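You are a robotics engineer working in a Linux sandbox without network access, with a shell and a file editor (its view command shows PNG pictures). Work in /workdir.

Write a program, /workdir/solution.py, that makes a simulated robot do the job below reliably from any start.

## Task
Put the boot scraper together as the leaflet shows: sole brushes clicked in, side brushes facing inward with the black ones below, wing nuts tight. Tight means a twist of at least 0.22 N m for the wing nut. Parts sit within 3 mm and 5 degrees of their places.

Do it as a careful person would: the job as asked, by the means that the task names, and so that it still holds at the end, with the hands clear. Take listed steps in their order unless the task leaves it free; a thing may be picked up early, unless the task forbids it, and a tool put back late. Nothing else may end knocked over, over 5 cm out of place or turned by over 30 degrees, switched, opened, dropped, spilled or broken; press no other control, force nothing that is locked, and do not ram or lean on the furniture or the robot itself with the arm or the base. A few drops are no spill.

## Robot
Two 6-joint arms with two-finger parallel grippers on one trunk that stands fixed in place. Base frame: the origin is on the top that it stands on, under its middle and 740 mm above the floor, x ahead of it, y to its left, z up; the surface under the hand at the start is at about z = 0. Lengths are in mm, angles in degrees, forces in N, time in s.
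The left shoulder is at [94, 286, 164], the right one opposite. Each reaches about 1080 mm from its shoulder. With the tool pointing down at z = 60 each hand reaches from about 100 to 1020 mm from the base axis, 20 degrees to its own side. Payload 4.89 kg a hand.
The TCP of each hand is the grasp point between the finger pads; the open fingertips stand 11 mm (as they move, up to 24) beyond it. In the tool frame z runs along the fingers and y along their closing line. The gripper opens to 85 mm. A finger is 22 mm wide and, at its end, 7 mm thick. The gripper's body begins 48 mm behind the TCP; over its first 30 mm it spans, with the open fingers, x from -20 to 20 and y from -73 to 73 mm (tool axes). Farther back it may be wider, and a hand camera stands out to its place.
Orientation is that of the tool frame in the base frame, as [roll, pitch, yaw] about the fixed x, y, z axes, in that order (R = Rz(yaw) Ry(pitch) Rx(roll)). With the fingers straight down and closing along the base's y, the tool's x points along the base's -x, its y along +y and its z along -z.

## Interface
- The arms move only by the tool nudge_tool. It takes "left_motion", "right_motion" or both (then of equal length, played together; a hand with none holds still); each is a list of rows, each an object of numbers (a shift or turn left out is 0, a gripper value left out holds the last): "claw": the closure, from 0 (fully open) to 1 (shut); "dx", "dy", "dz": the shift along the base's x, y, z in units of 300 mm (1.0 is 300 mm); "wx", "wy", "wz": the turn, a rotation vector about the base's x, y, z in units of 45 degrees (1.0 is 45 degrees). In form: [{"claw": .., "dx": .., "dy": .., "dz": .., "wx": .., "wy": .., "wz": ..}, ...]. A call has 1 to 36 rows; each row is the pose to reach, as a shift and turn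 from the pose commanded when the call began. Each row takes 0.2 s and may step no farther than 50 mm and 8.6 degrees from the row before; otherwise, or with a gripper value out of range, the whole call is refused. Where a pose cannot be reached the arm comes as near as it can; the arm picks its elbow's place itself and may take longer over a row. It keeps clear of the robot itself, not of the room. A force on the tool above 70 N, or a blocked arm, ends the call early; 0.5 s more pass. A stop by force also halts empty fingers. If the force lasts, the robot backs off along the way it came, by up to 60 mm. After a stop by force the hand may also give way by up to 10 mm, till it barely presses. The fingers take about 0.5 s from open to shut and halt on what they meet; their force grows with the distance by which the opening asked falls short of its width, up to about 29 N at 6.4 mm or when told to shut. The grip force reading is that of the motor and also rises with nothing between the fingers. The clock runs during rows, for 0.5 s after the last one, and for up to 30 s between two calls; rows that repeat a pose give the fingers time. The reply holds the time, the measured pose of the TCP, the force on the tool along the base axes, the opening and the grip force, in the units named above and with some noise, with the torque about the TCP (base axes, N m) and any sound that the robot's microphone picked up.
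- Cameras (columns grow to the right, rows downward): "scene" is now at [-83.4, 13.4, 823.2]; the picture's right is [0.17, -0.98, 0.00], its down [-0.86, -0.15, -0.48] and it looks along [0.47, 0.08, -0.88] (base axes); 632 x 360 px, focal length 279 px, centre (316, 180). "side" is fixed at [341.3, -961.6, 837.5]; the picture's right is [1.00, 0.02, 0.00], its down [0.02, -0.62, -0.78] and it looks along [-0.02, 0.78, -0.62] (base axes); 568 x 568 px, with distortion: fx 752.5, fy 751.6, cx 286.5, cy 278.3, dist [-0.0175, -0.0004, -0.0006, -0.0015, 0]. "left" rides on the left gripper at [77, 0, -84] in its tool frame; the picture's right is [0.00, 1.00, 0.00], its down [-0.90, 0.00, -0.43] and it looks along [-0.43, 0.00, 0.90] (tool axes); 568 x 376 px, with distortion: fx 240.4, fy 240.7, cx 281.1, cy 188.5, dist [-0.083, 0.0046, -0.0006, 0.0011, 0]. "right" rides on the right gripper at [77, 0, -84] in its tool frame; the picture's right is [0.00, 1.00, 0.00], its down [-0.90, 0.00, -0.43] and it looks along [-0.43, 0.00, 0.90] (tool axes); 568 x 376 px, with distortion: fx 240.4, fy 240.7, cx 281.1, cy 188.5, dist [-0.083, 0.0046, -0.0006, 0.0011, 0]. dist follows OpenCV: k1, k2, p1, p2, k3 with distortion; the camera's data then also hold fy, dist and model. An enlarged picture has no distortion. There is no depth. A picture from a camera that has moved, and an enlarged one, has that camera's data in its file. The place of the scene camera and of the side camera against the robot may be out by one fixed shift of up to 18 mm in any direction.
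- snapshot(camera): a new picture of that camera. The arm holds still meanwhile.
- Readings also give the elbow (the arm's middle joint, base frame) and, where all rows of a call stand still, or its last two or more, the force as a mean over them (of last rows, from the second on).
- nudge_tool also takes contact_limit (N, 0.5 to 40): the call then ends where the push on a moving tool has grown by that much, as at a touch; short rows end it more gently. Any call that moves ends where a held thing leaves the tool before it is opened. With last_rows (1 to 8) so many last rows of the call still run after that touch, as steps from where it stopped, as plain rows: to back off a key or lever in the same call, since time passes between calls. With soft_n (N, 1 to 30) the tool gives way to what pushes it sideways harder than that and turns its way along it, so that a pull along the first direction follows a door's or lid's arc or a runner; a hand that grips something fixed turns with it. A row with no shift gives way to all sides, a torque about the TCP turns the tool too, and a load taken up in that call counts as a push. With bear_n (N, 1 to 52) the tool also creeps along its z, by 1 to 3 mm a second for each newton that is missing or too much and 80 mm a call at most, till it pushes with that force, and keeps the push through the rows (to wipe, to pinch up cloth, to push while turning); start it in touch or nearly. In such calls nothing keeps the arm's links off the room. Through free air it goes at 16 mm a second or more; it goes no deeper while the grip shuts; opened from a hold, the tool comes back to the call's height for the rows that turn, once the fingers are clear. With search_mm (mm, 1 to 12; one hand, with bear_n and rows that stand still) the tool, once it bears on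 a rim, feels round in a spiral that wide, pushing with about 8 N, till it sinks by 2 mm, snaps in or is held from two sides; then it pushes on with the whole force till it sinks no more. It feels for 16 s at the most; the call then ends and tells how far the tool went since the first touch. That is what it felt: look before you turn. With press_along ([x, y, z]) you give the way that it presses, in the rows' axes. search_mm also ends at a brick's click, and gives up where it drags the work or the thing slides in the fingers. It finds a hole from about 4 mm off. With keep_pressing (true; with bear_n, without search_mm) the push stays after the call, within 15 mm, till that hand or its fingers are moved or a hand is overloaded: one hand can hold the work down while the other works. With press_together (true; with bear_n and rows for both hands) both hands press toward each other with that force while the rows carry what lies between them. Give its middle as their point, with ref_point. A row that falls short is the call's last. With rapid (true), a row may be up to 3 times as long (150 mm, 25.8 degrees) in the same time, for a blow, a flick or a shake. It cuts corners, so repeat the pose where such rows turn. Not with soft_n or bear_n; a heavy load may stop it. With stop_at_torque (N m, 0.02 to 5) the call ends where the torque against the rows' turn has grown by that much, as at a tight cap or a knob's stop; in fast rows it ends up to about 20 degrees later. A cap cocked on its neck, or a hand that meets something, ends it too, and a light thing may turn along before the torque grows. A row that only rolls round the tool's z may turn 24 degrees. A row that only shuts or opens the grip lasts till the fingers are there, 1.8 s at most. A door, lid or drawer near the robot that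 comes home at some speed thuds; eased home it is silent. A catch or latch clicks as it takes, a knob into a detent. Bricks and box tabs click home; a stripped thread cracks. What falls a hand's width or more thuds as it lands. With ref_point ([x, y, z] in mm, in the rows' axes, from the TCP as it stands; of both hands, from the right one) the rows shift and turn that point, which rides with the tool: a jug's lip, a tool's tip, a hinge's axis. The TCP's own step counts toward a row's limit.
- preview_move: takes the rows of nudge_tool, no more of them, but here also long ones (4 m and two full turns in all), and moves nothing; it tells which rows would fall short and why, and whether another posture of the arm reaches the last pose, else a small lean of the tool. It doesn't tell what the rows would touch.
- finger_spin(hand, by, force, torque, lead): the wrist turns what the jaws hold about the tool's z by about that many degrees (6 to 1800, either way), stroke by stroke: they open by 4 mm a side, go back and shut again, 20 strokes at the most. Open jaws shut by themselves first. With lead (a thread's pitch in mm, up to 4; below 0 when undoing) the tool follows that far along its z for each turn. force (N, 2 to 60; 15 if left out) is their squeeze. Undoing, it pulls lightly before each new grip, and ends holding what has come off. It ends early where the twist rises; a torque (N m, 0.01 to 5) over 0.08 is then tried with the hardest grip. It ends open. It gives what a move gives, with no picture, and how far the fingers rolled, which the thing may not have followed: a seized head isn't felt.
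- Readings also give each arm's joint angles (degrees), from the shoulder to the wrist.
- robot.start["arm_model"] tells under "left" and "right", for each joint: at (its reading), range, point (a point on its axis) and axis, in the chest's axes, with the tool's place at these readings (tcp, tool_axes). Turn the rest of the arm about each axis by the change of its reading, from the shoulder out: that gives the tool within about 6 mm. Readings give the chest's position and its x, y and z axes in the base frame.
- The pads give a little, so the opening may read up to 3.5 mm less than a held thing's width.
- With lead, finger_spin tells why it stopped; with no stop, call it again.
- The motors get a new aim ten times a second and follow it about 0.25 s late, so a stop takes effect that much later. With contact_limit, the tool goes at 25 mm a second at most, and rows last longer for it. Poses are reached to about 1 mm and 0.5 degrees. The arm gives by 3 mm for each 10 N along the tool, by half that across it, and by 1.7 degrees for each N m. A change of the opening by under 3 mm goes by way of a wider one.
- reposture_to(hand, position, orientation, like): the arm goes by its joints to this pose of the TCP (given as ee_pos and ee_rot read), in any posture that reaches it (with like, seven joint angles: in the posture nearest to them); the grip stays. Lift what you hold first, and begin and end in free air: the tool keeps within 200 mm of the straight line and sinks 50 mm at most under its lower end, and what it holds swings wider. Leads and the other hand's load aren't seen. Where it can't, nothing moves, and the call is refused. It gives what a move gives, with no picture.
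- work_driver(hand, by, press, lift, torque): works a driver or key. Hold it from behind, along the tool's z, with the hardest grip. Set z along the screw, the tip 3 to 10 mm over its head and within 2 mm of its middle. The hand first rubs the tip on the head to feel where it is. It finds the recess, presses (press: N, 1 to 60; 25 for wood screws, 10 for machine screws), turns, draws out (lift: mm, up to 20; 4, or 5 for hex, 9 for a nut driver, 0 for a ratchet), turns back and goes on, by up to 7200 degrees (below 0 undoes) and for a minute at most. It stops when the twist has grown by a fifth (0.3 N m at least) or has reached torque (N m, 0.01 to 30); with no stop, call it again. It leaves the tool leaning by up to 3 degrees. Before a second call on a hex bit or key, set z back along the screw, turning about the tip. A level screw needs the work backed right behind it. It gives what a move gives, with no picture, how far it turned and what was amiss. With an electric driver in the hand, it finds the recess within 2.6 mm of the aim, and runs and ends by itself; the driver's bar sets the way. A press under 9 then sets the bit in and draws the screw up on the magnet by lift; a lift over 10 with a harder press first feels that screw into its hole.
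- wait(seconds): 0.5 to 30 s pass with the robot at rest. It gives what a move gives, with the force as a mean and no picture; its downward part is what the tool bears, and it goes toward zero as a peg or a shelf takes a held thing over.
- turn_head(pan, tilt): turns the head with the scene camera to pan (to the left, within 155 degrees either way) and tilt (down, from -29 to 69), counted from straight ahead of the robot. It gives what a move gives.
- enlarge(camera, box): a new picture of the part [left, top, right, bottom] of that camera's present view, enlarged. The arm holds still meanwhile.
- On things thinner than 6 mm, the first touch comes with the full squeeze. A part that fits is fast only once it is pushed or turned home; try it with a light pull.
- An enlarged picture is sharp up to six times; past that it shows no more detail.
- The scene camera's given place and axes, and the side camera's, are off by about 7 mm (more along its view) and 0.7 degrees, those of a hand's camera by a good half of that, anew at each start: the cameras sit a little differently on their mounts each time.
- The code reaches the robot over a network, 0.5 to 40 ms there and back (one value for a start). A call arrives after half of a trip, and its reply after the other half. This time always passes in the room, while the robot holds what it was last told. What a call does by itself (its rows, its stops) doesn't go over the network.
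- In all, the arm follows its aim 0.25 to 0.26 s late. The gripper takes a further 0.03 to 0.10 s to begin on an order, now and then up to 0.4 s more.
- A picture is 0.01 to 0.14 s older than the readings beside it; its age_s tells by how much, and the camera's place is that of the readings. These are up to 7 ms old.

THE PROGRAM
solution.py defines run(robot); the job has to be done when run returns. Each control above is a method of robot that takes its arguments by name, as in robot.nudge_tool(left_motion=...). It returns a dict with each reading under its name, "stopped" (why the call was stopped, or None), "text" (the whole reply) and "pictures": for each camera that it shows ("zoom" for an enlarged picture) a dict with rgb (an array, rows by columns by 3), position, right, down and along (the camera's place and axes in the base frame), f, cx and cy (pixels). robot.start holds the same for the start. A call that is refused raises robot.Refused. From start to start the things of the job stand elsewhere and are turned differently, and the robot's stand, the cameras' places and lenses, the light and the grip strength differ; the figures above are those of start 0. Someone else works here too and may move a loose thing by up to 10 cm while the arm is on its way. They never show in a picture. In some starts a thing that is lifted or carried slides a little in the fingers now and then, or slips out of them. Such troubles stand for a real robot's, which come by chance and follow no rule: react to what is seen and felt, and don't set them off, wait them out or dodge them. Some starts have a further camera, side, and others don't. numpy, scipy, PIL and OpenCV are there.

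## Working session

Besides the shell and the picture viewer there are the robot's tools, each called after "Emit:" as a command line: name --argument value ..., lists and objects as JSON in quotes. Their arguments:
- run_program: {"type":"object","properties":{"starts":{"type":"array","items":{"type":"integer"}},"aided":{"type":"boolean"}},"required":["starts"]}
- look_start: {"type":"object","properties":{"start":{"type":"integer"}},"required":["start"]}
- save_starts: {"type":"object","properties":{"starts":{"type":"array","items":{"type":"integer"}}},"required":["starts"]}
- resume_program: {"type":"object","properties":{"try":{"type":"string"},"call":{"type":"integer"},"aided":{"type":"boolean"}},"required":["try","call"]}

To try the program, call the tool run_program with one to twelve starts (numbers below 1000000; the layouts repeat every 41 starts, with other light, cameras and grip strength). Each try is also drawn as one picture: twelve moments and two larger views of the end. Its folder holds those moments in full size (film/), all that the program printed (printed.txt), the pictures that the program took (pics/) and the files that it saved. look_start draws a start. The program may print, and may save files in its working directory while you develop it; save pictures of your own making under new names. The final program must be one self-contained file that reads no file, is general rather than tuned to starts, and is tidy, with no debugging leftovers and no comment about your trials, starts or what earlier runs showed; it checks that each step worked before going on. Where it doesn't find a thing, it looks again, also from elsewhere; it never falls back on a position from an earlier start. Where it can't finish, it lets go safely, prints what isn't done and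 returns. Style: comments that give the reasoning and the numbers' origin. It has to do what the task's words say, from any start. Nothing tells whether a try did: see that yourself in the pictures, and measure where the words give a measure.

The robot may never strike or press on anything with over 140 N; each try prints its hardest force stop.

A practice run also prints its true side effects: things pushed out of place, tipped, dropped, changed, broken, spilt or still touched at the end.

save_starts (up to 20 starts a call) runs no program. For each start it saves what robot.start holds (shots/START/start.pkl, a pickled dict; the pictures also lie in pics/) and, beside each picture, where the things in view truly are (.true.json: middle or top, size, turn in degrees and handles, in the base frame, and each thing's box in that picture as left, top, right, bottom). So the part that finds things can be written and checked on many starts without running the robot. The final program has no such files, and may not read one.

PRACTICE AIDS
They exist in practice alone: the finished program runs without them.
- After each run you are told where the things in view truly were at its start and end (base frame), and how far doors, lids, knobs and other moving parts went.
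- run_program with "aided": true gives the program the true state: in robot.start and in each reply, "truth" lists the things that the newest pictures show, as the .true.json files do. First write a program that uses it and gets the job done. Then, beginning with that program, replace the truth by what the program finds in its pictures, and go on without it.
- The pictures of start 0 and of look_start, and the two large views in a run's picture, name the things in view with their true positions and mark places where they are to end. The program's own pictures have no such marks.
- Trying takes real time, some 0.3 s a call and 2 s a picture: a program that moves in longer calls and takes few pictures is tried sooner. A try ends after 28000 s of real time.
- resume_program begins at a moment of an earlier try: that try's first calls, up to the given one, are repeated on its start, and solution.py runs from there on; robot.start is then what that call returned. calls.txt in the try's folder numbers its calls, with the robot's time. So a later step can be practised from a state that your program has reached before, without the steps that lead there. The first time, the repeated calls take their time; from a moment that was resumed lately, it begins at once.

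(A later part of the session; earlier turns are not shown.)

View /workdir/v/a.png

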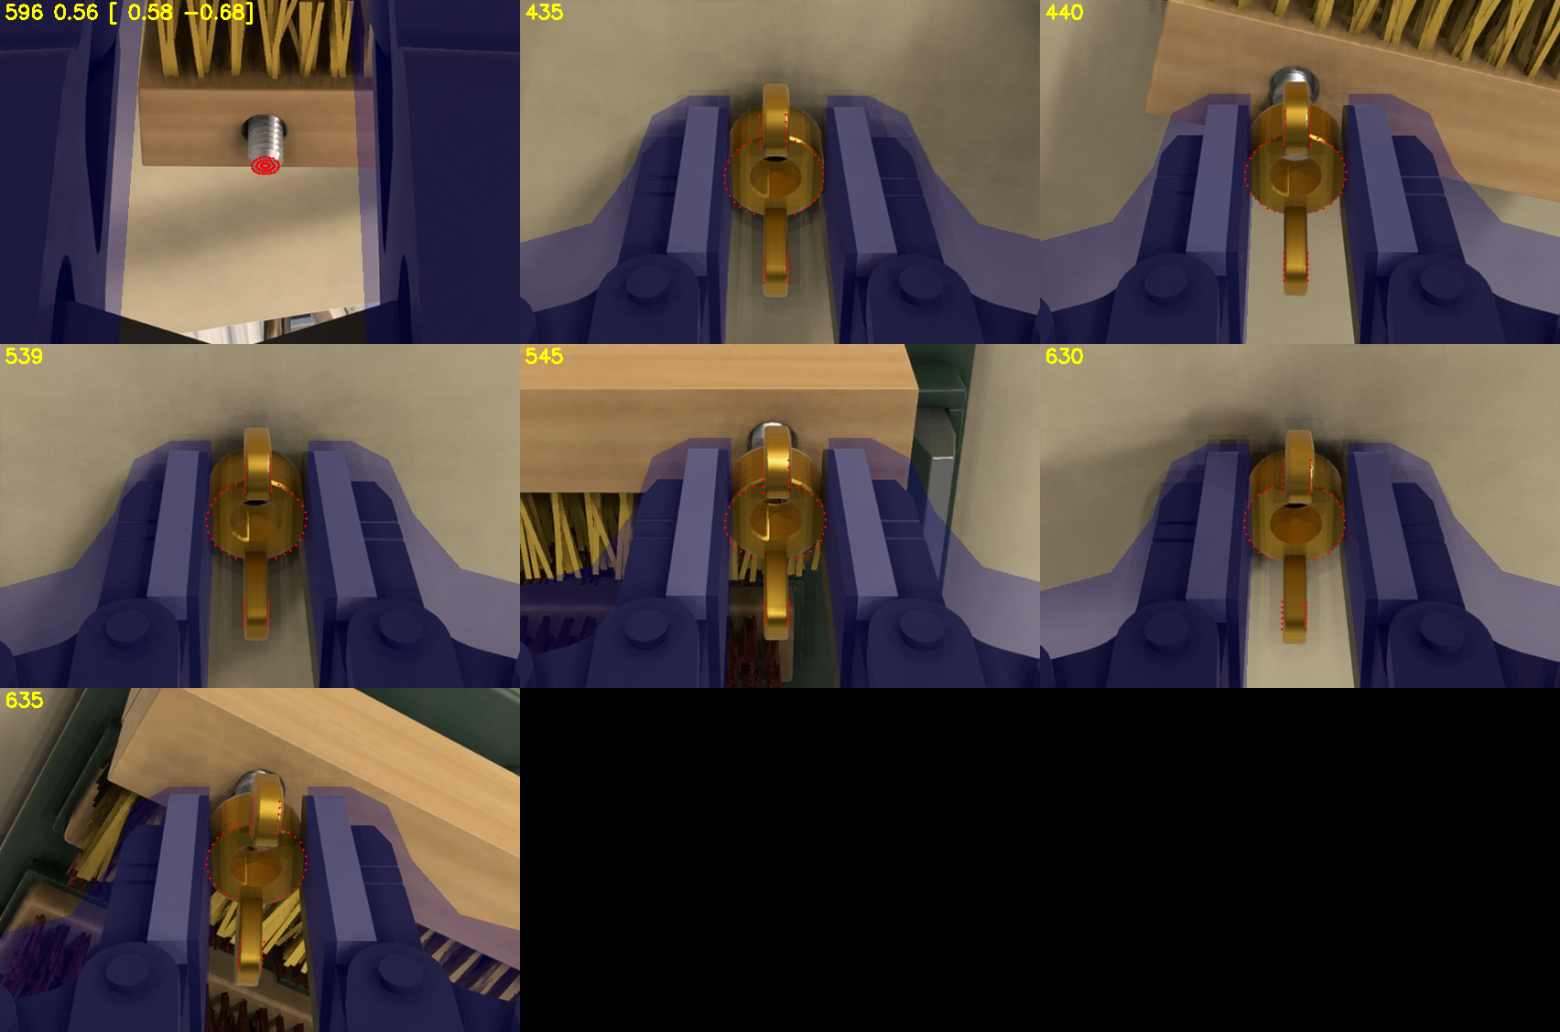

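```bash
cd /workdir; ls; wc -l src/*.py dev/*.py; cat dev/build.sh; cat src/p0_head.py src/p1_geom.py src/p2_room.py src/p3_picture.py
```

```text
data
dev
pics
runs
shots
solution.py
src
start0
v
    18 src/p0_head.py
    82 src/p1_geom.py
   109 src/p2_room.py
   137 src/p3_picture.py
   257 src/p4_hand.py
   119 src/p5_things.py
   162 src/p6_find.py
   138 src/p7_fit.py
   147 src/p8_grip.py
   179 src/p90_look.py
   248 src/p91_handle.py
    77 src/p92_job.py
    65 dev/base0.py
    53 dev/base1.py
    55 dev/cal1.py
    26 dev/cal2.py
    36 dev/cal3.py
    24 dev/kin.py
  1673 dev/main.py
    25 dev/mk_rooms.py
    20 dev/spy.py
    20 dev/sweep.py
    20 dev/t1.py
    23 dev/t10.py
    28 dev/t11.py
    24 dev/t12.py
    15 dev/t13.py
     9 dev/t14.py
    25 dev/t15.py
    21 dev/t2.py
    19 dev/t3.py
    12 dev/t4.py
    16 dev/t5.py
    26 dev/t6.py
    38 dev/t7.py
    19 dev/t8.py
     5 dev/t9.py
    68 dev/tail_collect.py
    85 dev/tail_log.py
    49 dev/tail_prev.py
    86 dev/util.py
  4258 total
#!/bin/bash
# usage: build.sh [tail.py]
cd /workdir/src; cat p[0-9]*.py > /workdir/dev/main.py
cp /workdir/dev/main.py /workdir/solution.py
if [ -n "$1" ]; then cat /workdir/dev/$1 >> /workdir/solution.py; fi
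"""Puts the boot scraper together with two arms, seeing only through the hand cameras.

Lengths are in mm, angles in degrees, forces in N. A pose of a hand is six numbers: the TCP,
the tool's tilt from straight down (a rotation vector about x and y) and its yaw. At yaw 0 the
fingers close along y and the hand camera is on the robot's side of them.
"""
import itertools
from dataclasses import dataclass, replace

import cv2
import numpy as np
from scipy import ndimage
from scipy.optimize import least_squares
from scipy.spatial.transform import Rotation
from scipy.stats import theilslopes

cv2.setNumThreads(1)


# ---------------------------------------------------------------- geometry

UP = np.array([0.0, 0.0, 1.0])
TOOL_DOWN = np.diag([-1.0, 1.0, -1.0])


class Trouble(Exception):
    """A step cannot be finished the way it was begun."""


class BaseLost(Trouble):
    pass


class PartLost(Trouble):
    def __init__(self, message, part):
        super().__init__(message)
        self.part = part


def rotation(vector):
    return Rotation.from_rotvec(vector, degrees=True).as_matrix()


def rotation_vector(matrix):
    return Rotation.from_matrix(matrix).as_rotvec(degrees=True)


def about_z(angle):
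    return rotation(np.multiply.outer(angle, UP))


def heading(angle):
    return np.stack([np.cos(np.radians(angle)), np.sin(np.radians(angle))], -1)


def wrap(angle, period=360.0):
    return (angle + period / 2) % period - period / 2


def norm(vectors):
    return np.linalg.norm(vectors, axis=-1)


def make_pose(xy, z, yaw, lean=0.0, roll=0.0):
    """lean turns the tool about its closing line (the wrist away from the camera), roll across."""
    tilt = lean * heading(yaw + 90) + roll * heading(yaw)
    return np.array([xy[0], xy[1], z, tilt[0], tilt[1], yaw], float)


def at_height(pose, z):
    return np.r_[pose[:2], z, pose[3:]]


def lift(height):
    """The change of a pose that raises it."""
    return np.r_[height * UP, 0, 0, 0]


def tool_axes(pose):
    pose = np.asarray(pose, float)
    tilt = np.concatenate([pose[..., 3:5], np.zeros_like(pose[..., :1])], -1)
    return rotation(tilt) @ about_z(pose[..., 5]) @ TOOL_DOWN


def pose_from(position, axes):
    axis = np.cross(-UP, axes[:, 2])
    tilt = axis / max(norm(axis), 1e-9) * np.degrees(np.arctan2(norm(axis), -axes[2, 2]))
    level = rotation(-tilt) @ axes @ TOOL_DOWN
    return np.r_[position, tilt[:2], np.degrees(np.arctan2(level[1, 0], level[0, 0]))]


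def from_tool(poses, points):
    """Points given in the tool frame, in the base frame, for each of the poses."""
    return np.asarray(poses)[..., None, :3] + points @ np.swapaxes(tool_axes(poses), -1, -2)


def stride(step):
    """Length of a change of pose; a row allows 50 mm or 8.6 degrees, so a degree counts 5.8."""
    return np.maximum(norm(step[..., :3]), 5.8 * norm(step[..., 3:]))


# ---------------------------------------------------------------- room and arms

def box(xy, yaw, length, width, top, wedge=False):
    """A box that stands on the table; a wedge rises along its length from nothing to its top."""
    slope = heading(np.degrees(np.arctan2(top, length))) if wedge else (0, 0)
    return [xy[0], xy[1], *heading(yaw), length / 2, width / 2, top, *slope]


def box_distance(points, boxes):
    """Distance of each point from the nearest of the boxes."""
    x, y, cos, sin, half_length, half_width, top, run, rise = np.asarray(boxes, np.float32).T
    px, py, pz = np.moveaxis(np.asarray(points, np.float32), -1, 0)[..., None]
    along, across = (px - x) * cos + (py - y) * sin, (py - y) * cos - (px - x) * sin
    outside = np.sqrt(np.maximum(np.abs(along) - half_length, 0) ** 2 + np.maximum(pz - top, 0) ** 2
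                      + np.maximum(np.abs(across) - half_width, 0) ** 2)
    return np.maximum(outside, pz * run - (along + half_length) * rise).min(-1)


def on_table(xy):
    return np.concatenate([xy, np.zeros_like(xy[..., :1])], -1)


def sphere_gap(centres, radii, others, other_radii):
    gaps = norm(centres[..., :, None, :] - others[..., None, :, :])
    return (gaps - radii[:, None] - other_radii).min((-1, -2))


def fingertip(width):
    """How far the tips stand beyond the TCP: they swing on 57 mm links, 11 mm when open."""
    return 11 + 57.15 * (np.sqrt(1 - ((width / 2 - 5.75) / 57.15) ** 2) - 0.766)


# Camera, the box opposite it, body, knuckles and fingers as spheres in the tool frame (x, y, z, radius).
HAND_SPHERES = np.array([[82, 0, -107, 27], [-45, 0, -108, 30], [0, 0, -135, 45], [0, 0, -95, 45],
                         [0, -49, -80, 22], [0, 49, -80, 22], [0, -48, -42, 24], [0, 48, -42, 24],
                         [0, -28, 5, 20], [0, 28, 5, 20]], float)
CAMERA_AT = np.array([77.0, 0.0, -84.0])


class Linkage:
    """Where the links of one arm go for a pose of its hand, with the elbow up.

    The lengths are those of robot.start["arm_model"]. The forearm swings in a plane through the
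    first axis; the upper arm and the tool lie 138 and 134 mm beside it, toward the other arm.
    """
    UPPER, FORE, WRIST, TOOL, ASIDE = 425.0, 392.0, 100.0, 242.0, 134.0

    def __init__(self, shoulder):
        self.shoulder = np.asarray(shoulder, float)
        self.inward = -np.sign(self.shoulder[1])

    def bearing(self, poses):
        """Direction of the arm's plane; the last joint stands at the hand's yaw less this."""
        wrist = (poses[..., :3] - self.TOOL * tool_axes(poses)[..., 2] - self.shoulder)[..., :2]
        aside = np.arcsin(np.minimum(self.ASIDE / norm(wrist), 1))
        return np.degrees(np.arctan2(wrist[..., 1], wrist[..., 0]) - self.inward * aside)

    def unwound(self, poses):
        """The same poses, with the yaw counted the way the last joint gets there."""
        poses = np.array(poses, float)
        bearing = self.bearing(poses)
        poses[..., 5] = bearing + wrap(poses[..., 5] - bearing)
        return poses

    def spheres(self, poses):
        """Centres (pose by sphere), radii, and how far each pose is from what the arm cannot do."""
        poses = np.atleast_2d(poses)
        axes = tool_axes(poses)
        tool = axes[:, :, 2]
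        out = np.c_[heading(self.bearing(poses)), np.zeros(len(poses))]
        left = np.cross(UP, out)
        aside = self.inward * left
        wrist2 = poses[:, :3] - self.TOOL * tool
        link = np.cross(tool, left)
        link /= norm(link)[:, None]
        wrist1 = wrist2 - self.WRIST * link - self.ASIDE * aside
        reach = wrist1 - self.shoulder
        span = norm(reach)
        bend = (self.UPPER ** 2 + span ** 2 - self.FORE ** 2) / (2 * self.UPPER * span)
        rise = np.arctan2(reach[:, 2], (reach * out).sum(1)) + np.arccos(np.clip(bend, -1, 1))
        elbow = self.shoulder + self.UPPER * (np.cos(rise)[:, None] * out + np.outer(np.sin(rise), UP))
        shoulder = self.shoulder + 0 * out

        def rod(start, end, radius, count):
            shares = np.linspace(0, 1, count)[:, None]
            return start[:, None] + shares * (end - start)[:, None], np.full(count, radius)

        # Radii of the housings, as seen beside lengths that are known.
        root = [rod(shoulder - 140 * UP, shoulder + 20 * UP, 64.0, 3),
                rod(shoulder + 50 * aside, shoulder + 150 * aside, 61.0, 3),
                rod(shoulder + 138 * aside, elbow + 138 * aside, 52.0, 10)]
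        middle = [rod(elbow + 20 * aside, elbow + 147 * aside, 60.0, 3),
                  rod(elbow + 7 * aside, wrist1 + 7 * aside, 42.0, 10)]
        end = [rod(wrist1 - 13 * aside, wrist1 + 90 * aside, 44.0, 3),
               rod(wrist2 - 110 * link, wrist2, 44.0, 3),
               rod(wrist2 - 20 * tool, wrist2 + 60 * tool, 44.0, 3),
               (from_tool(poses, HAND_SPHERES[:, :3]), HAND_SPHERES[:, 3])]

        def joined(rods):
            return np.concatenate([c for c, _ in rods], 1), np.concatenate([r for _, r in rods])

        # The last joint ends at 175 degrees and the elbow's ends leave a span of 118 to 817 mm.
        # preview_move refuses poses in which these spheres come within 25 mm of the arm's own root.
        spin = np.degrees(np.arccos(np.clip(-(axes[:, :, 0] * link).sum(1), -1, 1)))
        slack = np.min([2 * (168 - spin), 2 * (810 - span), span - 130, 2 * (175 - np.degrees(rise)),
                        norm((wrist2 - self.shoulder)[:, :2]) - self.ASIDE - 20,
                        sphere_gap(*joined(end), *joined(root)) - 25], 0)
        return (*joined(root + middle + end), slack)

# ---------------------------------------------------------------- pictures

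class Camera:
    """What is learnt about a hand camera: how it sits off its given place, and its colour cast."""

    def __init__(self):
        self.mount = np.zeros(6)  # shift and turn, in the camera's own axes
        self.table_tint = None


class Picture:
    def __init__(self, data, camera):
        self.rgb = np.asarray(data["rgb"])
        self.camera = camera
        self.given_place = np.array(data["position"], float)
        self.given_axes = np.array([data["right"], data["down"], data["along"]], float).T
        self.focal = np.array([data["f"], data.get("fy") or data["f"]], float)
        self.centre = np.array([data["cx"], data["cy"]], float)
        self.distortion = np.array(data["dist"], float) if "dist" in data else np.zeros(5)
        self.hidden = np.zeros(self.rgb.shape[:2], np.uint8)  # where the robot is in the way

    @property
    def place(self):
        return self.given_place + self.given_axes @ self.camera.mount[:3]

    @property
    def axes(self):
        return self.given_axes @ rotation(self.camera.mount[3:])

    def project(self, points):
        """Pixels of points; those behind or far beside the camera get a pixel far outside."""
        local = (np.asarray(points, float) - self.place) @ self.axes
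        depth = np.maximum(local[..., 2], 1e-3)
        x, y = local[..., 0] / depth, local[..., 1] / depth
        k1, k2, p1, p2, _ = self.distortion
        r2 = np.minimum(x * x + y * y, 4.0)
        gain = 1 + k1 * r2 + k2 * r2 * r2
        pixels = np.stack([x * gain + 2 * p1 * x * y + p2 * (r2 + 2 * x * x),
                           y * gain + 2 * p2 * x * y + p1 * (r2 + 2 * y * y)], -1)
        return np.clip(pixels * self.focal + self.centre, -1e4, 1e4)

    def shows(self, points):
        column, row = np.moveaxis(np.round(self.project(points)).astype(int), -1, 0)
        rows, columns = self.hidden.shape
        inside = (column > 1) & (column < columns - 2) & (row > 1) & (row < rows - 2)
        return inside & (self.hidden[np.clip(row, 0, rows - 1), np.clip(column, 0, columns - 1)] == 0)

    def pixel_size(self, point):
        return ((point - self.place) @ self.axes[:, 2]) / self.focal[0]

    def rays(self, pixels):
        lens = np.array([[self.focal[0], 0, self.centre[0]], [0, self.focal[1], self.centre[1]], [0, 0, 1]])
        flat = cv2.undistortPoints(np.reshape(pixels, (-1, 1, 2)).astype(float), lens, self.distortion)[:, 0]
        rays = np.c_[flat, np.ones(len(flat))] @ self.axes.T
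        return (rays / norm(rays)[:, None]).reshape(*np.shape(pixels)[:-1], 3)

    def hide_spheres(self, centres, radii):
        rows, columns = self.hidden.shape
        coarse = np.stack(np.meshgrid(np.linspace(0, columns, 72), np.linspace(0, rows, 48)), -1)
        views = centres - self.place
        hit = self.rays(coarse) @ views.T > np.sqrt(np.maximum(norm(views) ** 2 - radii ** 2, 1))
        self.hidden |= cv2.resize(hit.any(-1).astype(np.uint8), (columns, rows))

    def hide(self, corners):
        cv2.fillConvexPoly(self.hidden, cv2.convexHull(self.project(corners).astype(np.int32)), 1)

    def sample(self, points, blur=0.0):
        """Colours at a grid of points, smoothed over so many pixels."""
        image = self.rgb.astype(np.float32)
        if blur > 0.3:
            image = cv2.GaussianBlur(image, (0, 0), blur)
        return cv2.remap(image, self.project(points).astype(np.float32), None, cv2.INTER_LINEAR,
                         borderMode=cv2.BORDER_REPLICATE)


def tints(rgb):
    """Red and blue against green, and green itself, as logarithms: shade changes only the last."""
    log = np.log(np.asarray(rgb, np.float32) + 2)
    return np.stack([log[..., 0] - log[..., 1], log[..., 2] - log[..., 1], log[..., 1]], -1)


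def learn_table_tint(picture):
    """Table and paper are the two big smooth surfaces in view, and the table is the yellower."""
    tint = tints(cv2.GaussianBlur(picture.rgb.astype(np.float32), (0, 0), 1.5))
    slope = np.hypot(*np.gradient(tint[..., 2]))
    smooth = tint[(cv2.blur(slope, (7, 7)) < 0.008) & (tint[..., 2] > np.log(40))]
    counts, reds, blues = np.histogram2d(smooth[:, 0], smooth[:, 1], 120, [[-0.6, 0.6]] * 2)
    counts = ndimage.gaussian_filter(counts, 1.5)
    peaks = np.argwhere((counts == ndimage.maximum_filter(counts, 7)) & (counts > 0.4 * counts.max()))
    red, blue = peaks[np.argmin(peaks[:, 1])]
    near = smooth[norm(smooth[:, :2] - [reds[red] + 0.005, blues[blue] + 0.005]) < 0.04]
    picture.camera.table_tint = np.median(near, 0)


class Plan:
    """The table seen from straight above at one height, pieced together from pictures.

    Columns run along x and rows along y. Each cell comes from the picture that sees it most
    steeply and sharply, and holds its tints less those of the bare table.
    """

    def __init__(self, pictures, low, high, z, cell):
        self.low, self.cell = np.asarray(low, float), cell
        self.xy = np.stack(np.meshgrid(np.arange(low[0], high[0], cell), np.arange(low[1], high[1], cell)), -1)
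        points = on_table(self.xy) + z * UP
        self.tint = np.zeros(points.shape, np.float32)
        best, glare = np.zeros(points.shape[:2]), np.zeros(points.shape[:2], bool)
        for picture in pictures:
            rays = picture.place - points
            worth = picture.shows(points) * (rays[..., 2] / norm(rays)) ** 3 * picture.focal[0] / rays[..., 2]
            rgb = picture.sample(points, max(0.5 * cell * worth.max(), 0.7))
            better = worth > best
            self.tint[better] = tints(rgb[better]) - picture.camera.table_tint
            best[better], glare[better] = worth[better], rgb[better][:, 0] > 250
        self.seen = best > 0
        self.glare = self.opened(glare & (self.tint[..., 1] > -0.05), 24)  # overexposed table turns white

    def opened(self, mask, narrowest):
        square = np.ones((int(narrowest / self.cell) | 1,) * 2, np.uint8)
        return cv2.morphologyEx(mask.astype(np.uint8), cv2.MORPH_OPEN, square) > 0

    def patches(self, mask, narrowest, least_area):
        """The cells' places for each connected patch of a mask, without thin bits and small ones."""
        labels, count = ndimage.label(self.opened(mask & self.seen, narrowest))
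        patches = [self.xy[labels == i + 1] for i in range(count)]
        return [patch for patch in patches if len(patch) * self.cell ** 2 > least_area]


def table_corner(pictures):
    """The far and the left edge of the table, as far as the pictures show bare table."""
    plan = Plan(pictures, (0, -700), (1100, 1200), 0, 4.0)
    patches = plan.patches((norm(plan.tint[..., :2]) < 0.055) & (plan.tint[..., 2] > -1.2), 20, 5000)
    if not patches:
        raise Trouble("the table is not in view")
    return np.percentile(np.concatenate(patches), 99.7, axis=0)
```

```bash
cd /workdir; cat src/p4_hand.py src/p5_things.py
```

```text
# ---------------------------------------------------------------- hands

TRAVEL_Z = 180.0  # TCP height at which any held part clears the studs with room to spare
MARGIN = 14.0  # kept between an arm and the room; long rows stray by up to 8 mm
SIGHT = 13.0  # the middle of the view that the fingers leave free lies this far off the tool's z
NOTHING = np.zeros((0, 4))


def finger_points(width):
    """Outline of the two fingers in the tool frame: 22 mm wide, 7 mm thick at the tip."""
    rings = [(0, 11, 7), (6, 11, 12.5), (20, 11, 13.5), (33, 12, 17), (42, 14, 32), (62, 20, 36)]
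    return np.array([[[x * half, side * min(width / 2 + y * thick, 73), fingertip(width) - back]
                      for back, half, thick in rings for x in (-1, 0, 1) for y in (0, 1)]
                     for side in (-1, 1)])


class Hand:
    """One arm: its readings, its motions and its camera."""

    def __init__(self, robot, side, room):
        self.robot, self.side, self.room = robot, side, room
        start = robot.start
        self.arm = Linkage(np.add(start["arm_model"][side]["point"][0], start["chest position"]))
        self.camera = Camera()
        self.other = None
        self.grip = None  # on the part that it carries
        self.heard = ""
        self.shunned = []  # poses at which something went wrong
        self.read(start)
        self.first_pose = self.pose
        self.aim = self.pose  # the pose commanded, from which rows are counted
        self.parked = False

    def read(self, reply):
        self.reply = reply
        axes = Rotation.from_euler("xyz", reply[self.side + "_ee_rot"], degrees=True).as_matrix()
        self.pose = self.arm.unwound(pose_from(reply[self.side + "_ee_pos"], axes))
        self.force = np.array(reply[self.side + "_wrist_force"], float)
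        self.moment = np.array(reply[self.side + "_moment"], float)
        self.width = reply[self.side + "_gripper_width"]
        self.heard += " ".join(line for line in reply["text"].splitlines() if line.startswith("heard"))

    # -- single calls

    def follow(self, poses, width=None, **options):
        """One call through the poses. Returns whether it ran to its end."""
        poses = np.atleast_2d(poses)
        shifts = (poses[:, :3] - self.aim[:3]) / 300
        turns = rotation_vector(tool_axes(poses) @ tool_axes(self.aim).T) / 45
        rows = [dict(zip(("dx", "dy", "dz", "wx", "wy", "wz"), row.tolist())) for row in np.c_[shifts, turns]]
        if width is not None:
            rows[0]["claw"] = float(1 - width / 85)
        self.read(self.robot.nudge_tool(**{self.side + "_motion": rows}, **options))
        self.parked = False
        stopped = bool(self.reply["stopped"])
        led_by_force = "bear_n" in options or "soft_n" in options
        fell_short = stride(self.pose - self.arm.unwound(poses[-1])) > 25
        self.aim = self.pose if stopped or led_by_force or fell_short else self.arm.unwound(poses[-1])
        if fell_short and not (stopped or led_by_force):
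            self.shunned.append(self.arm.unwound(poses[-1]))
        if self.grip is not None and self.width < self.grip.width - 5:
            part, self.grip = self.grip.part(self.pose), None
            raise PartLost(f"the {part.kind.name} has slipped out of the fingers", part)
        return not (stopped or (fell_short and not led_by_force))

    def hold(self, rows=1, width=None, **options):
        return self.follow([self.aim] * rows, width, **options)

    def line(self, goal, width=None, step=45.0, ease=False, **options):
        """A straight move. The arm strays the more the longer its last rows, so ease shortens them."""
        start = self.aim
        length = stride(goal - start)
        rests, last = [0.0], 1.0 if ease else step
        while rests[-1] + last < length:
            rests.append(rests[-1] + last)
            last = min(1.5 * last, step)
        poses = [goal + (start - goal) * rest / max(length, 1e-9) for rest in reversed(rests)]
        # 20 rows turn by less than half a turn, beyond which a rotation vector is ambiguous.
        return all(self.follow(poses[i:i + 20], width, **options) for i in range(0, len(poses), 20))

    def creep(self, goal, force=7.0):
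        """A slow, straight move among things, which ends at a touch. Returns whether it got there."""
        return self.line(self.arm.unwound(goal), step=10, ease=True, contact_limit=force)

    def settle(self, goal, tolerance=0.55):
        """Creeps to a pose and corrects by the readings; the aim has steps of 1 mm and 0.5 degrees."""
        goal = self.arm.unwound(goal)
        if not self.creep(goal):
            raise Trouble("the hand met something")
        for _ in range(10):
            error = goal - self.pose
            sideways = (error[:3] @ tool_axes(goal))[:2]
            if max(np.abs(sideways).max(), abs(error[2]) / 2, np.abs(error[3:]).max() * 1.75) < tolerance:
                break
            self.follow(self.aim + 0.7 * error)

    def sink(self, z, force):
        """Lets the tool bear down with a force, till it is at a height or sinks no more.

        Returns how far it stays above that height. It sinks by 1.8 mm a second for each newton.
        """
        before = np.inf
        while z + 1.5 < self.pose[2] < before - 0.5:
            before = self.pose[2]
            self.hold(int(np.clip((before - z) / (0.36 * force) - 1, 2, 12)), bear_n=force)
        return self.pose[2] - z

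    def tug(self):
        """Whether what is in the fingers stays where it is under a light pull."""
        return not self.follow([self.pose + lift(0.5 * i) for i in range(1, 11)], contact_limit=2.5)

    def let_go(self):
        self.grip = None
        self.hold(1, min(self.width + 8, 85))

    def rise(self, z=TRAVEL_Z):
        """Straight up, slowly at first, since the fingers may be between things."""
        start = self.aim
        heights = start[2] + np.cumsum(np.minimum(2 * 1.25 ** np.arange(35), 45))
        if z > start[2]:
            self.follow([at_height(start, h) for h in heights[heights < z]] + [at_height(start, z)])

    # -- free ways

    def room_left(self, poses, load=None, boxes=None, other=None, fingers=True):
        """Least gap at each pose between this arm and everything else, its own limits included."""
        poses = np.atleast_2d(poses)
        if load is None:
            load = NOTHING if self.grip is None else self.grip.load()
        centres, radii, slack = self.arm.spheres(poses)
        moving = slice(6, None if fingers else -4)  # the first six make up the shoulder
        centres = np.concatenate([centres[:, moving], from_tool(poses, load[:, :3])], 1)
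        radii = np.r_[radii[moving], load[:, 3]]
        others, other_radii, _ = self.other.arm.spheres(self.other.park_pose() if other is None else other)
        gaps = np.min([(box_distance(centres, self.room.boxes() if boxes is None else boxes) - radii).min(1),
                       sphere_gap(centres, radii, others, other_radii) - 15, slack], 0)
        for shunned in self.shunned:
            gaps[stride(poses - shunned) < 10] = 0
        return gaps

    def park_pose(self):
        """High above its own shoulder, where the other arm passes underneath."""
        return make_pose(self.arm.shoulder[:2] + [250, 100 * self.arm.inward], 620, 0)

    def route(self, start, goal, load=None, other=None):
        """Corners of the shortest clear way among a straight one and those over a grid of points."""
        start, goal = self.arm.unwound(start), self.arm.unwound(goal)
        boxes = self.room.boxes()
        ends = np.array([start, goal])
        tight = np.maximum(self.room_left(ends, load, boxes, other), -15) - 3
        known = {}

        def clear(a, b):
            key = (a.tobytes(), b.tobytes())
            if key not in known:
                poses = np.linspace(a, b, int(stride(b - a) / 20) + 2)[1:]
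                # Near an end that lies closer to something, the margin grows from what is there.
                needed = np.minimum(MARGIN, (tight + 0.1 * stride(poses[:, None] - ends)).min(1))
                known[key] = (self.room_left(poses, load, boxes, other) >= needed).all()
            return known[key]

        ways = [[start, goal]]
        for z in (270, 350, 450):
            above, over = at_height(start, max(z, start[2])), at_height(goal, max(z, goal[2]))
            ways += [[start, above, goal], [start, over, goal], [start, above, over, goal]]
            for reach, angle in itertools.product((330, 470), (-30, 0, 25, 50)):
                xy = self.arm.shoulder[:2] + reach * heading(angle * self.arm.inward)
                leave, arrive = np.r_[xy, z, start[3:]], np.r_[xy, z, goal[3:]]
                ways += [[start, (leave + arrive) / 2, goal], [start, leave, arrive, goal],
                         [start, above, leave, arrive, over, goal]]
        for way in sorted(ways, key=lambda way: (stride(np.diff(way, axis=0)) + 150).sum()):
            if all(clear(a, b) for a, b in zip(way, way[1:])):
                return way[1:]
        return None

    def travel(self, goal, width=None):
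        """Goes to a pose in free air by a clear way, the other arm having made room."""
        self.other.park()
        self._travel(goal, width, self.other.pose)

    def park(self):
        if not self.parked:
            self._travel(self.park_pose(), None, self.other.pose)
            self.parked = True

    def _travel(self, goal, width, other):
        way = self.route(self.aim, goal, other=other)
        if way is None:
            raise Trouble(f"no clear way for the {self.side} arm")
        for corner in way:
            needed = stride(corner - self.aim) > 0.5 or width is not None
            if needed and not self.line(corner, width, ease=self.room_left(corner)[0] < 2 * MARGIN):
                raise Trouble(f"the {self.side} arm was held up on its way")
            width = None

    def first_clear(self, poses, costs):
        """The cheapest of some poses in free air at which the arm is clear, or None."""
        order = np.argsort(costs)
        for chunk in np.array_split(order, len(order) // 60 + 1):
            clear = chunk[self.room_left(poses[chunk]) >= MARGIN + 4]
            if len(clear):
                return clear[0]
        return None

    def viewpoint(self, target, distance, lowest=TRAVEL_Z):
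        """A pose from which the camera sees a point from as nearly above as the room allows.

        Returns the pose and by how many degrees the view is off the vertical, or None.
        """
        ways = np.array(list(itertools.product(range(-180, 180, 20), (-24, -12, 0, 12, 24), range(-36, 37, 12))))
        poses = np.array([make_pose((0, 0), 0, yaw, SIGHT + lean, roll) for yaw, lean, roll in ways])
        sight = np.array([-np.sin(np.radians(SIGHT)), 0, np.cos(np.radians(SIGHT))])
        poses[:, :3] = target - tool_axes(poses) @ (CAMERA_AT + distance * sight)
        poses[:, 2] = np.maximum(poses[:, 2], lowest)
        poses = self.arm.unwound(poses)
        slant = norm(ways[:, 1:])
        best = self.first_clear(poses, slant + 0.1 * np.abs(poses[:, 5] - self.pose[5]))
        return None if best is None else (poses[best], slant[best])

    # -- pictures

    def picture_from(self, data, pose=None):
        """A picture with the places marked in which the arms and the own fingers hide the table."""
        pose = self.pose if pose is None else pose
        picture = Picture(data, self.camera)
        centres, radii, _ = self.arm.spheres(pose)
        picture.hide_spheres(centres[0, :-13], radii[:-13] + 12)  # the last 13 are the hand itself
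        centres, radii, _ = self.other.arm.spheres(self.other.pose)
        picture.hide_spheres(centres[0], radii + 12)
        for finger in from_tool(pose, finger_points(self.width).reshape(-1, 3)).reshape(2, -1, 6, 3):
            for lower, upper in zip(finger, finger[1:]):
                picture.hide(np.r_[lower, upper])
        return picture

    def view(self, pose):
        """What the camera would take in at a pose, as a picture whose colours mean nothing."""
        data = self.robot.start["pictures"][self.side]
        turn = tool_axes(pose) @ tool_axes(self.first_pose).T
        moved = {axis: turn @ data[axis] for axis in ("right", "down", "along")}
        moved["position"] = pose[:3] + turn @ (data["position"] - self.first_pose[:3])
        return self.picture_from({**data, **moved}, pose)

    def snapshot(self):
        return self.picture_from(self.robot.snapshot(camera=self.side)["pictures"][self.side])

    def zoom(self, points):
        """An enlarged picture that takes in the points, as far as they lie in the camera's view."""
        view = self.view(self.pose)
        size = np.array(view.rgb.shape[1::-1], float)
        pixels = np.clip(view.project(np.reshape(points, (-1, 3))), 0, size)
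        low, high = pixels.min(0), pixels.max(0)
        extent = np.minimum(np.maximum(high - low, size / 6), size)  # sharp up to six times
        low = np.clip((low + high - extent) / 2, 0, size - extent)
        frame = [int(value) for value in np.r_[low, low + extent]]
        return self.picture_from(self.robot.enlarge(camera=self.side, box=frame)["pictures"]["zoom"])


# ---------------------------------------------------------------- the kit

@dataclass(frozen=True)
class Kind:
    """Sizes as measured on the parts; the fingers always close across the width."""
    name: str
    length: float
    width: float
    height: float
    opening: float  # of the fingers on their way down
    tips: float  # height of the fingertips over the part's underside in the grip


# The tips keep above the fences (6 high), the bar's slots (20) and the sole brushes beside
# the black side brushes (8); sleeves and nuts are held low, where they stay upright best.
SOLE = Kind("sole brush", 130, 36, 36, 52, 5.0)
BAR = Kind("scraper bar", 130, 12, 42, 30, 17.5)
SLEEVE = Kind("sleeve", 18, 18, 28, 36, 4.0)
BLACK = Kind("black side brush", 156, 53, 26, 66, 11.0)
YELLOW = Kind("yellow side brush", 156, 53, 26, 66, 11.0)
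NUT = Kind("wing nut", 39, 17, 21, 34, 3.0)
KIT = {SOLE: 2, BAR: 1, SLEEVE: 4, BLACK: 2, YELLOW: 2, NUT: 4}

# In the frame of the base: x along its long side, y away from the end with the bar's slots.
PLATE_SIZE, PLATE_TOP, STUD_TOP = (244, 200), 13.0, 100.4
STUDS = np.array([[-95, -35], [-95, 65], [95, -35], [95, 65]], float)


@dataclass
class Thing:
    """A part or the base. yaw runs along its length; a side brush's bristles point left of it."""
    kind: Kind
    xy: np.ndarray
    yaw: float
    z: float = 0.0  # of its underside
    score: float = 0.0

    def points(self, local):
        """Points given in the thing's own frame, in the robot's."""
        return np.r_[self.xy, self.z] + np.asarray(local, float) @ about_z(self.yaw).T

    def corners(self, spare=0.0):
        half = np.array([self.kind.length / 2 + spare, self.kind.width / 2 + spare])
        return self.points(list(itertools.product(*np.outer(half, (-1, 1)), (0, self.kind.height))))

    def spine(self):
        """Points along its middle, such that balls of its half width round them make up its shape."""
        count = int(np.ceil(self.kind.length / self.kind.width))
        half = (self.kind.length - self.kind.width) / 2
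        return self.points([[x, 0, self.kind.height / 2] for x in np.linspace(-half, half, count)])

    def box(self, width=None):
        return box(self.xy, self.yaw, self.kind.length, width or self.kind.width, self.z + self.kind.height)


BASE = Kind("base", *PLATE_SIZE, PLATE_TOP, 0, 0)


def stud_tops(base):
    return base.points(np.c_[STUDS, np.full(4, STUD_TOP)])


@dataclass(frozen=True)
class Place:
    """Where a part belongs, in the frame of the base."""
    kind: Kind
    xy: tuple
    z: float
    yaws: tuple

    def on(self, base, yaw=None):
        yaw = self.yaws[0] if yaw is None else yaw
        return Thing(self.kind, base.points([*self.xy, 0])[:2], base.yaw + yaw, base.z + self.z)


ANY_YAW = tuple(range(0, 360, 15))
# The leaflet's steps. Each layer on the studs starts at the top of the one below.
STEPS = [[Place(SOLE, (x, 21), 13, (90, 270)) for x in (-31, 31)],
         [Place(BAR, (0, -81), 13, (0, 180))],
         [Place(SLEEVE, tuple(stud), 13, ANY_YAW) for stud in STUDS],
         [Place(BLACK, (side * 81.5, 15), 41, (side * 90,)) for side in (-1, 1)],
         [Place(YELLOW, (side * 81.5, 15), 67, (side * 90,)) for side in (-1, 1)],
         [Place(NUT, tuple(stud), 93, ANY_YAW) for stud in STUDS]]


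class Room:
    """All that the arms have to keep clear of, as boxes."""

    def __init__(self):
        self.corner = None  # of the table; walls rise right behind its far and its left edge
        self.fixtures = []
        self.clutter = []
        self.base = None
        self.filled = []  # the places that hold their part
        self.loose = []
        self.let_downs = []  # things that were not what or where they seemed

    def furniture(self):
        far, left = self.corner + 10
        walls = [box((far + 500, 0), 0, 1000, 5000, 5000), box((0, left + 500), 0, 5000, 1000, 5000)]
        # The head's pole leans back from a foot under the robot's middle.
        mast = [box((0, 0), 0, 110, 110, 135), box((-70, 0), 180, 240, 44, 950, wedge=True)]
        return walls + mast + self.fixtures

    def scraper(self):
        if self.base is None:
            return []
        shapes = [((0, 0), *PLATE_SIZE, PLATE_TOP), ((0, -81), 144, 24, 33)]  # plate and slots
        shapes += [(stud, 9, 9, STUD_TOP) for stud in STUDS]
        boxes = [box(self.base.points([*xy, 0]), self.base.yaw, *size) for xy, *size in shapes]
        for place in self.filled:  # a nut may point any way
            boxes.append(place.on(self.base).box(NUT.length if place.kind is NUT else None))
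        return boxes

    def boxes(self, without=None):
        return self.furniture() + self.scraper() + self.clutter + [
            part.box() for part in self.loose if part is not without]
```

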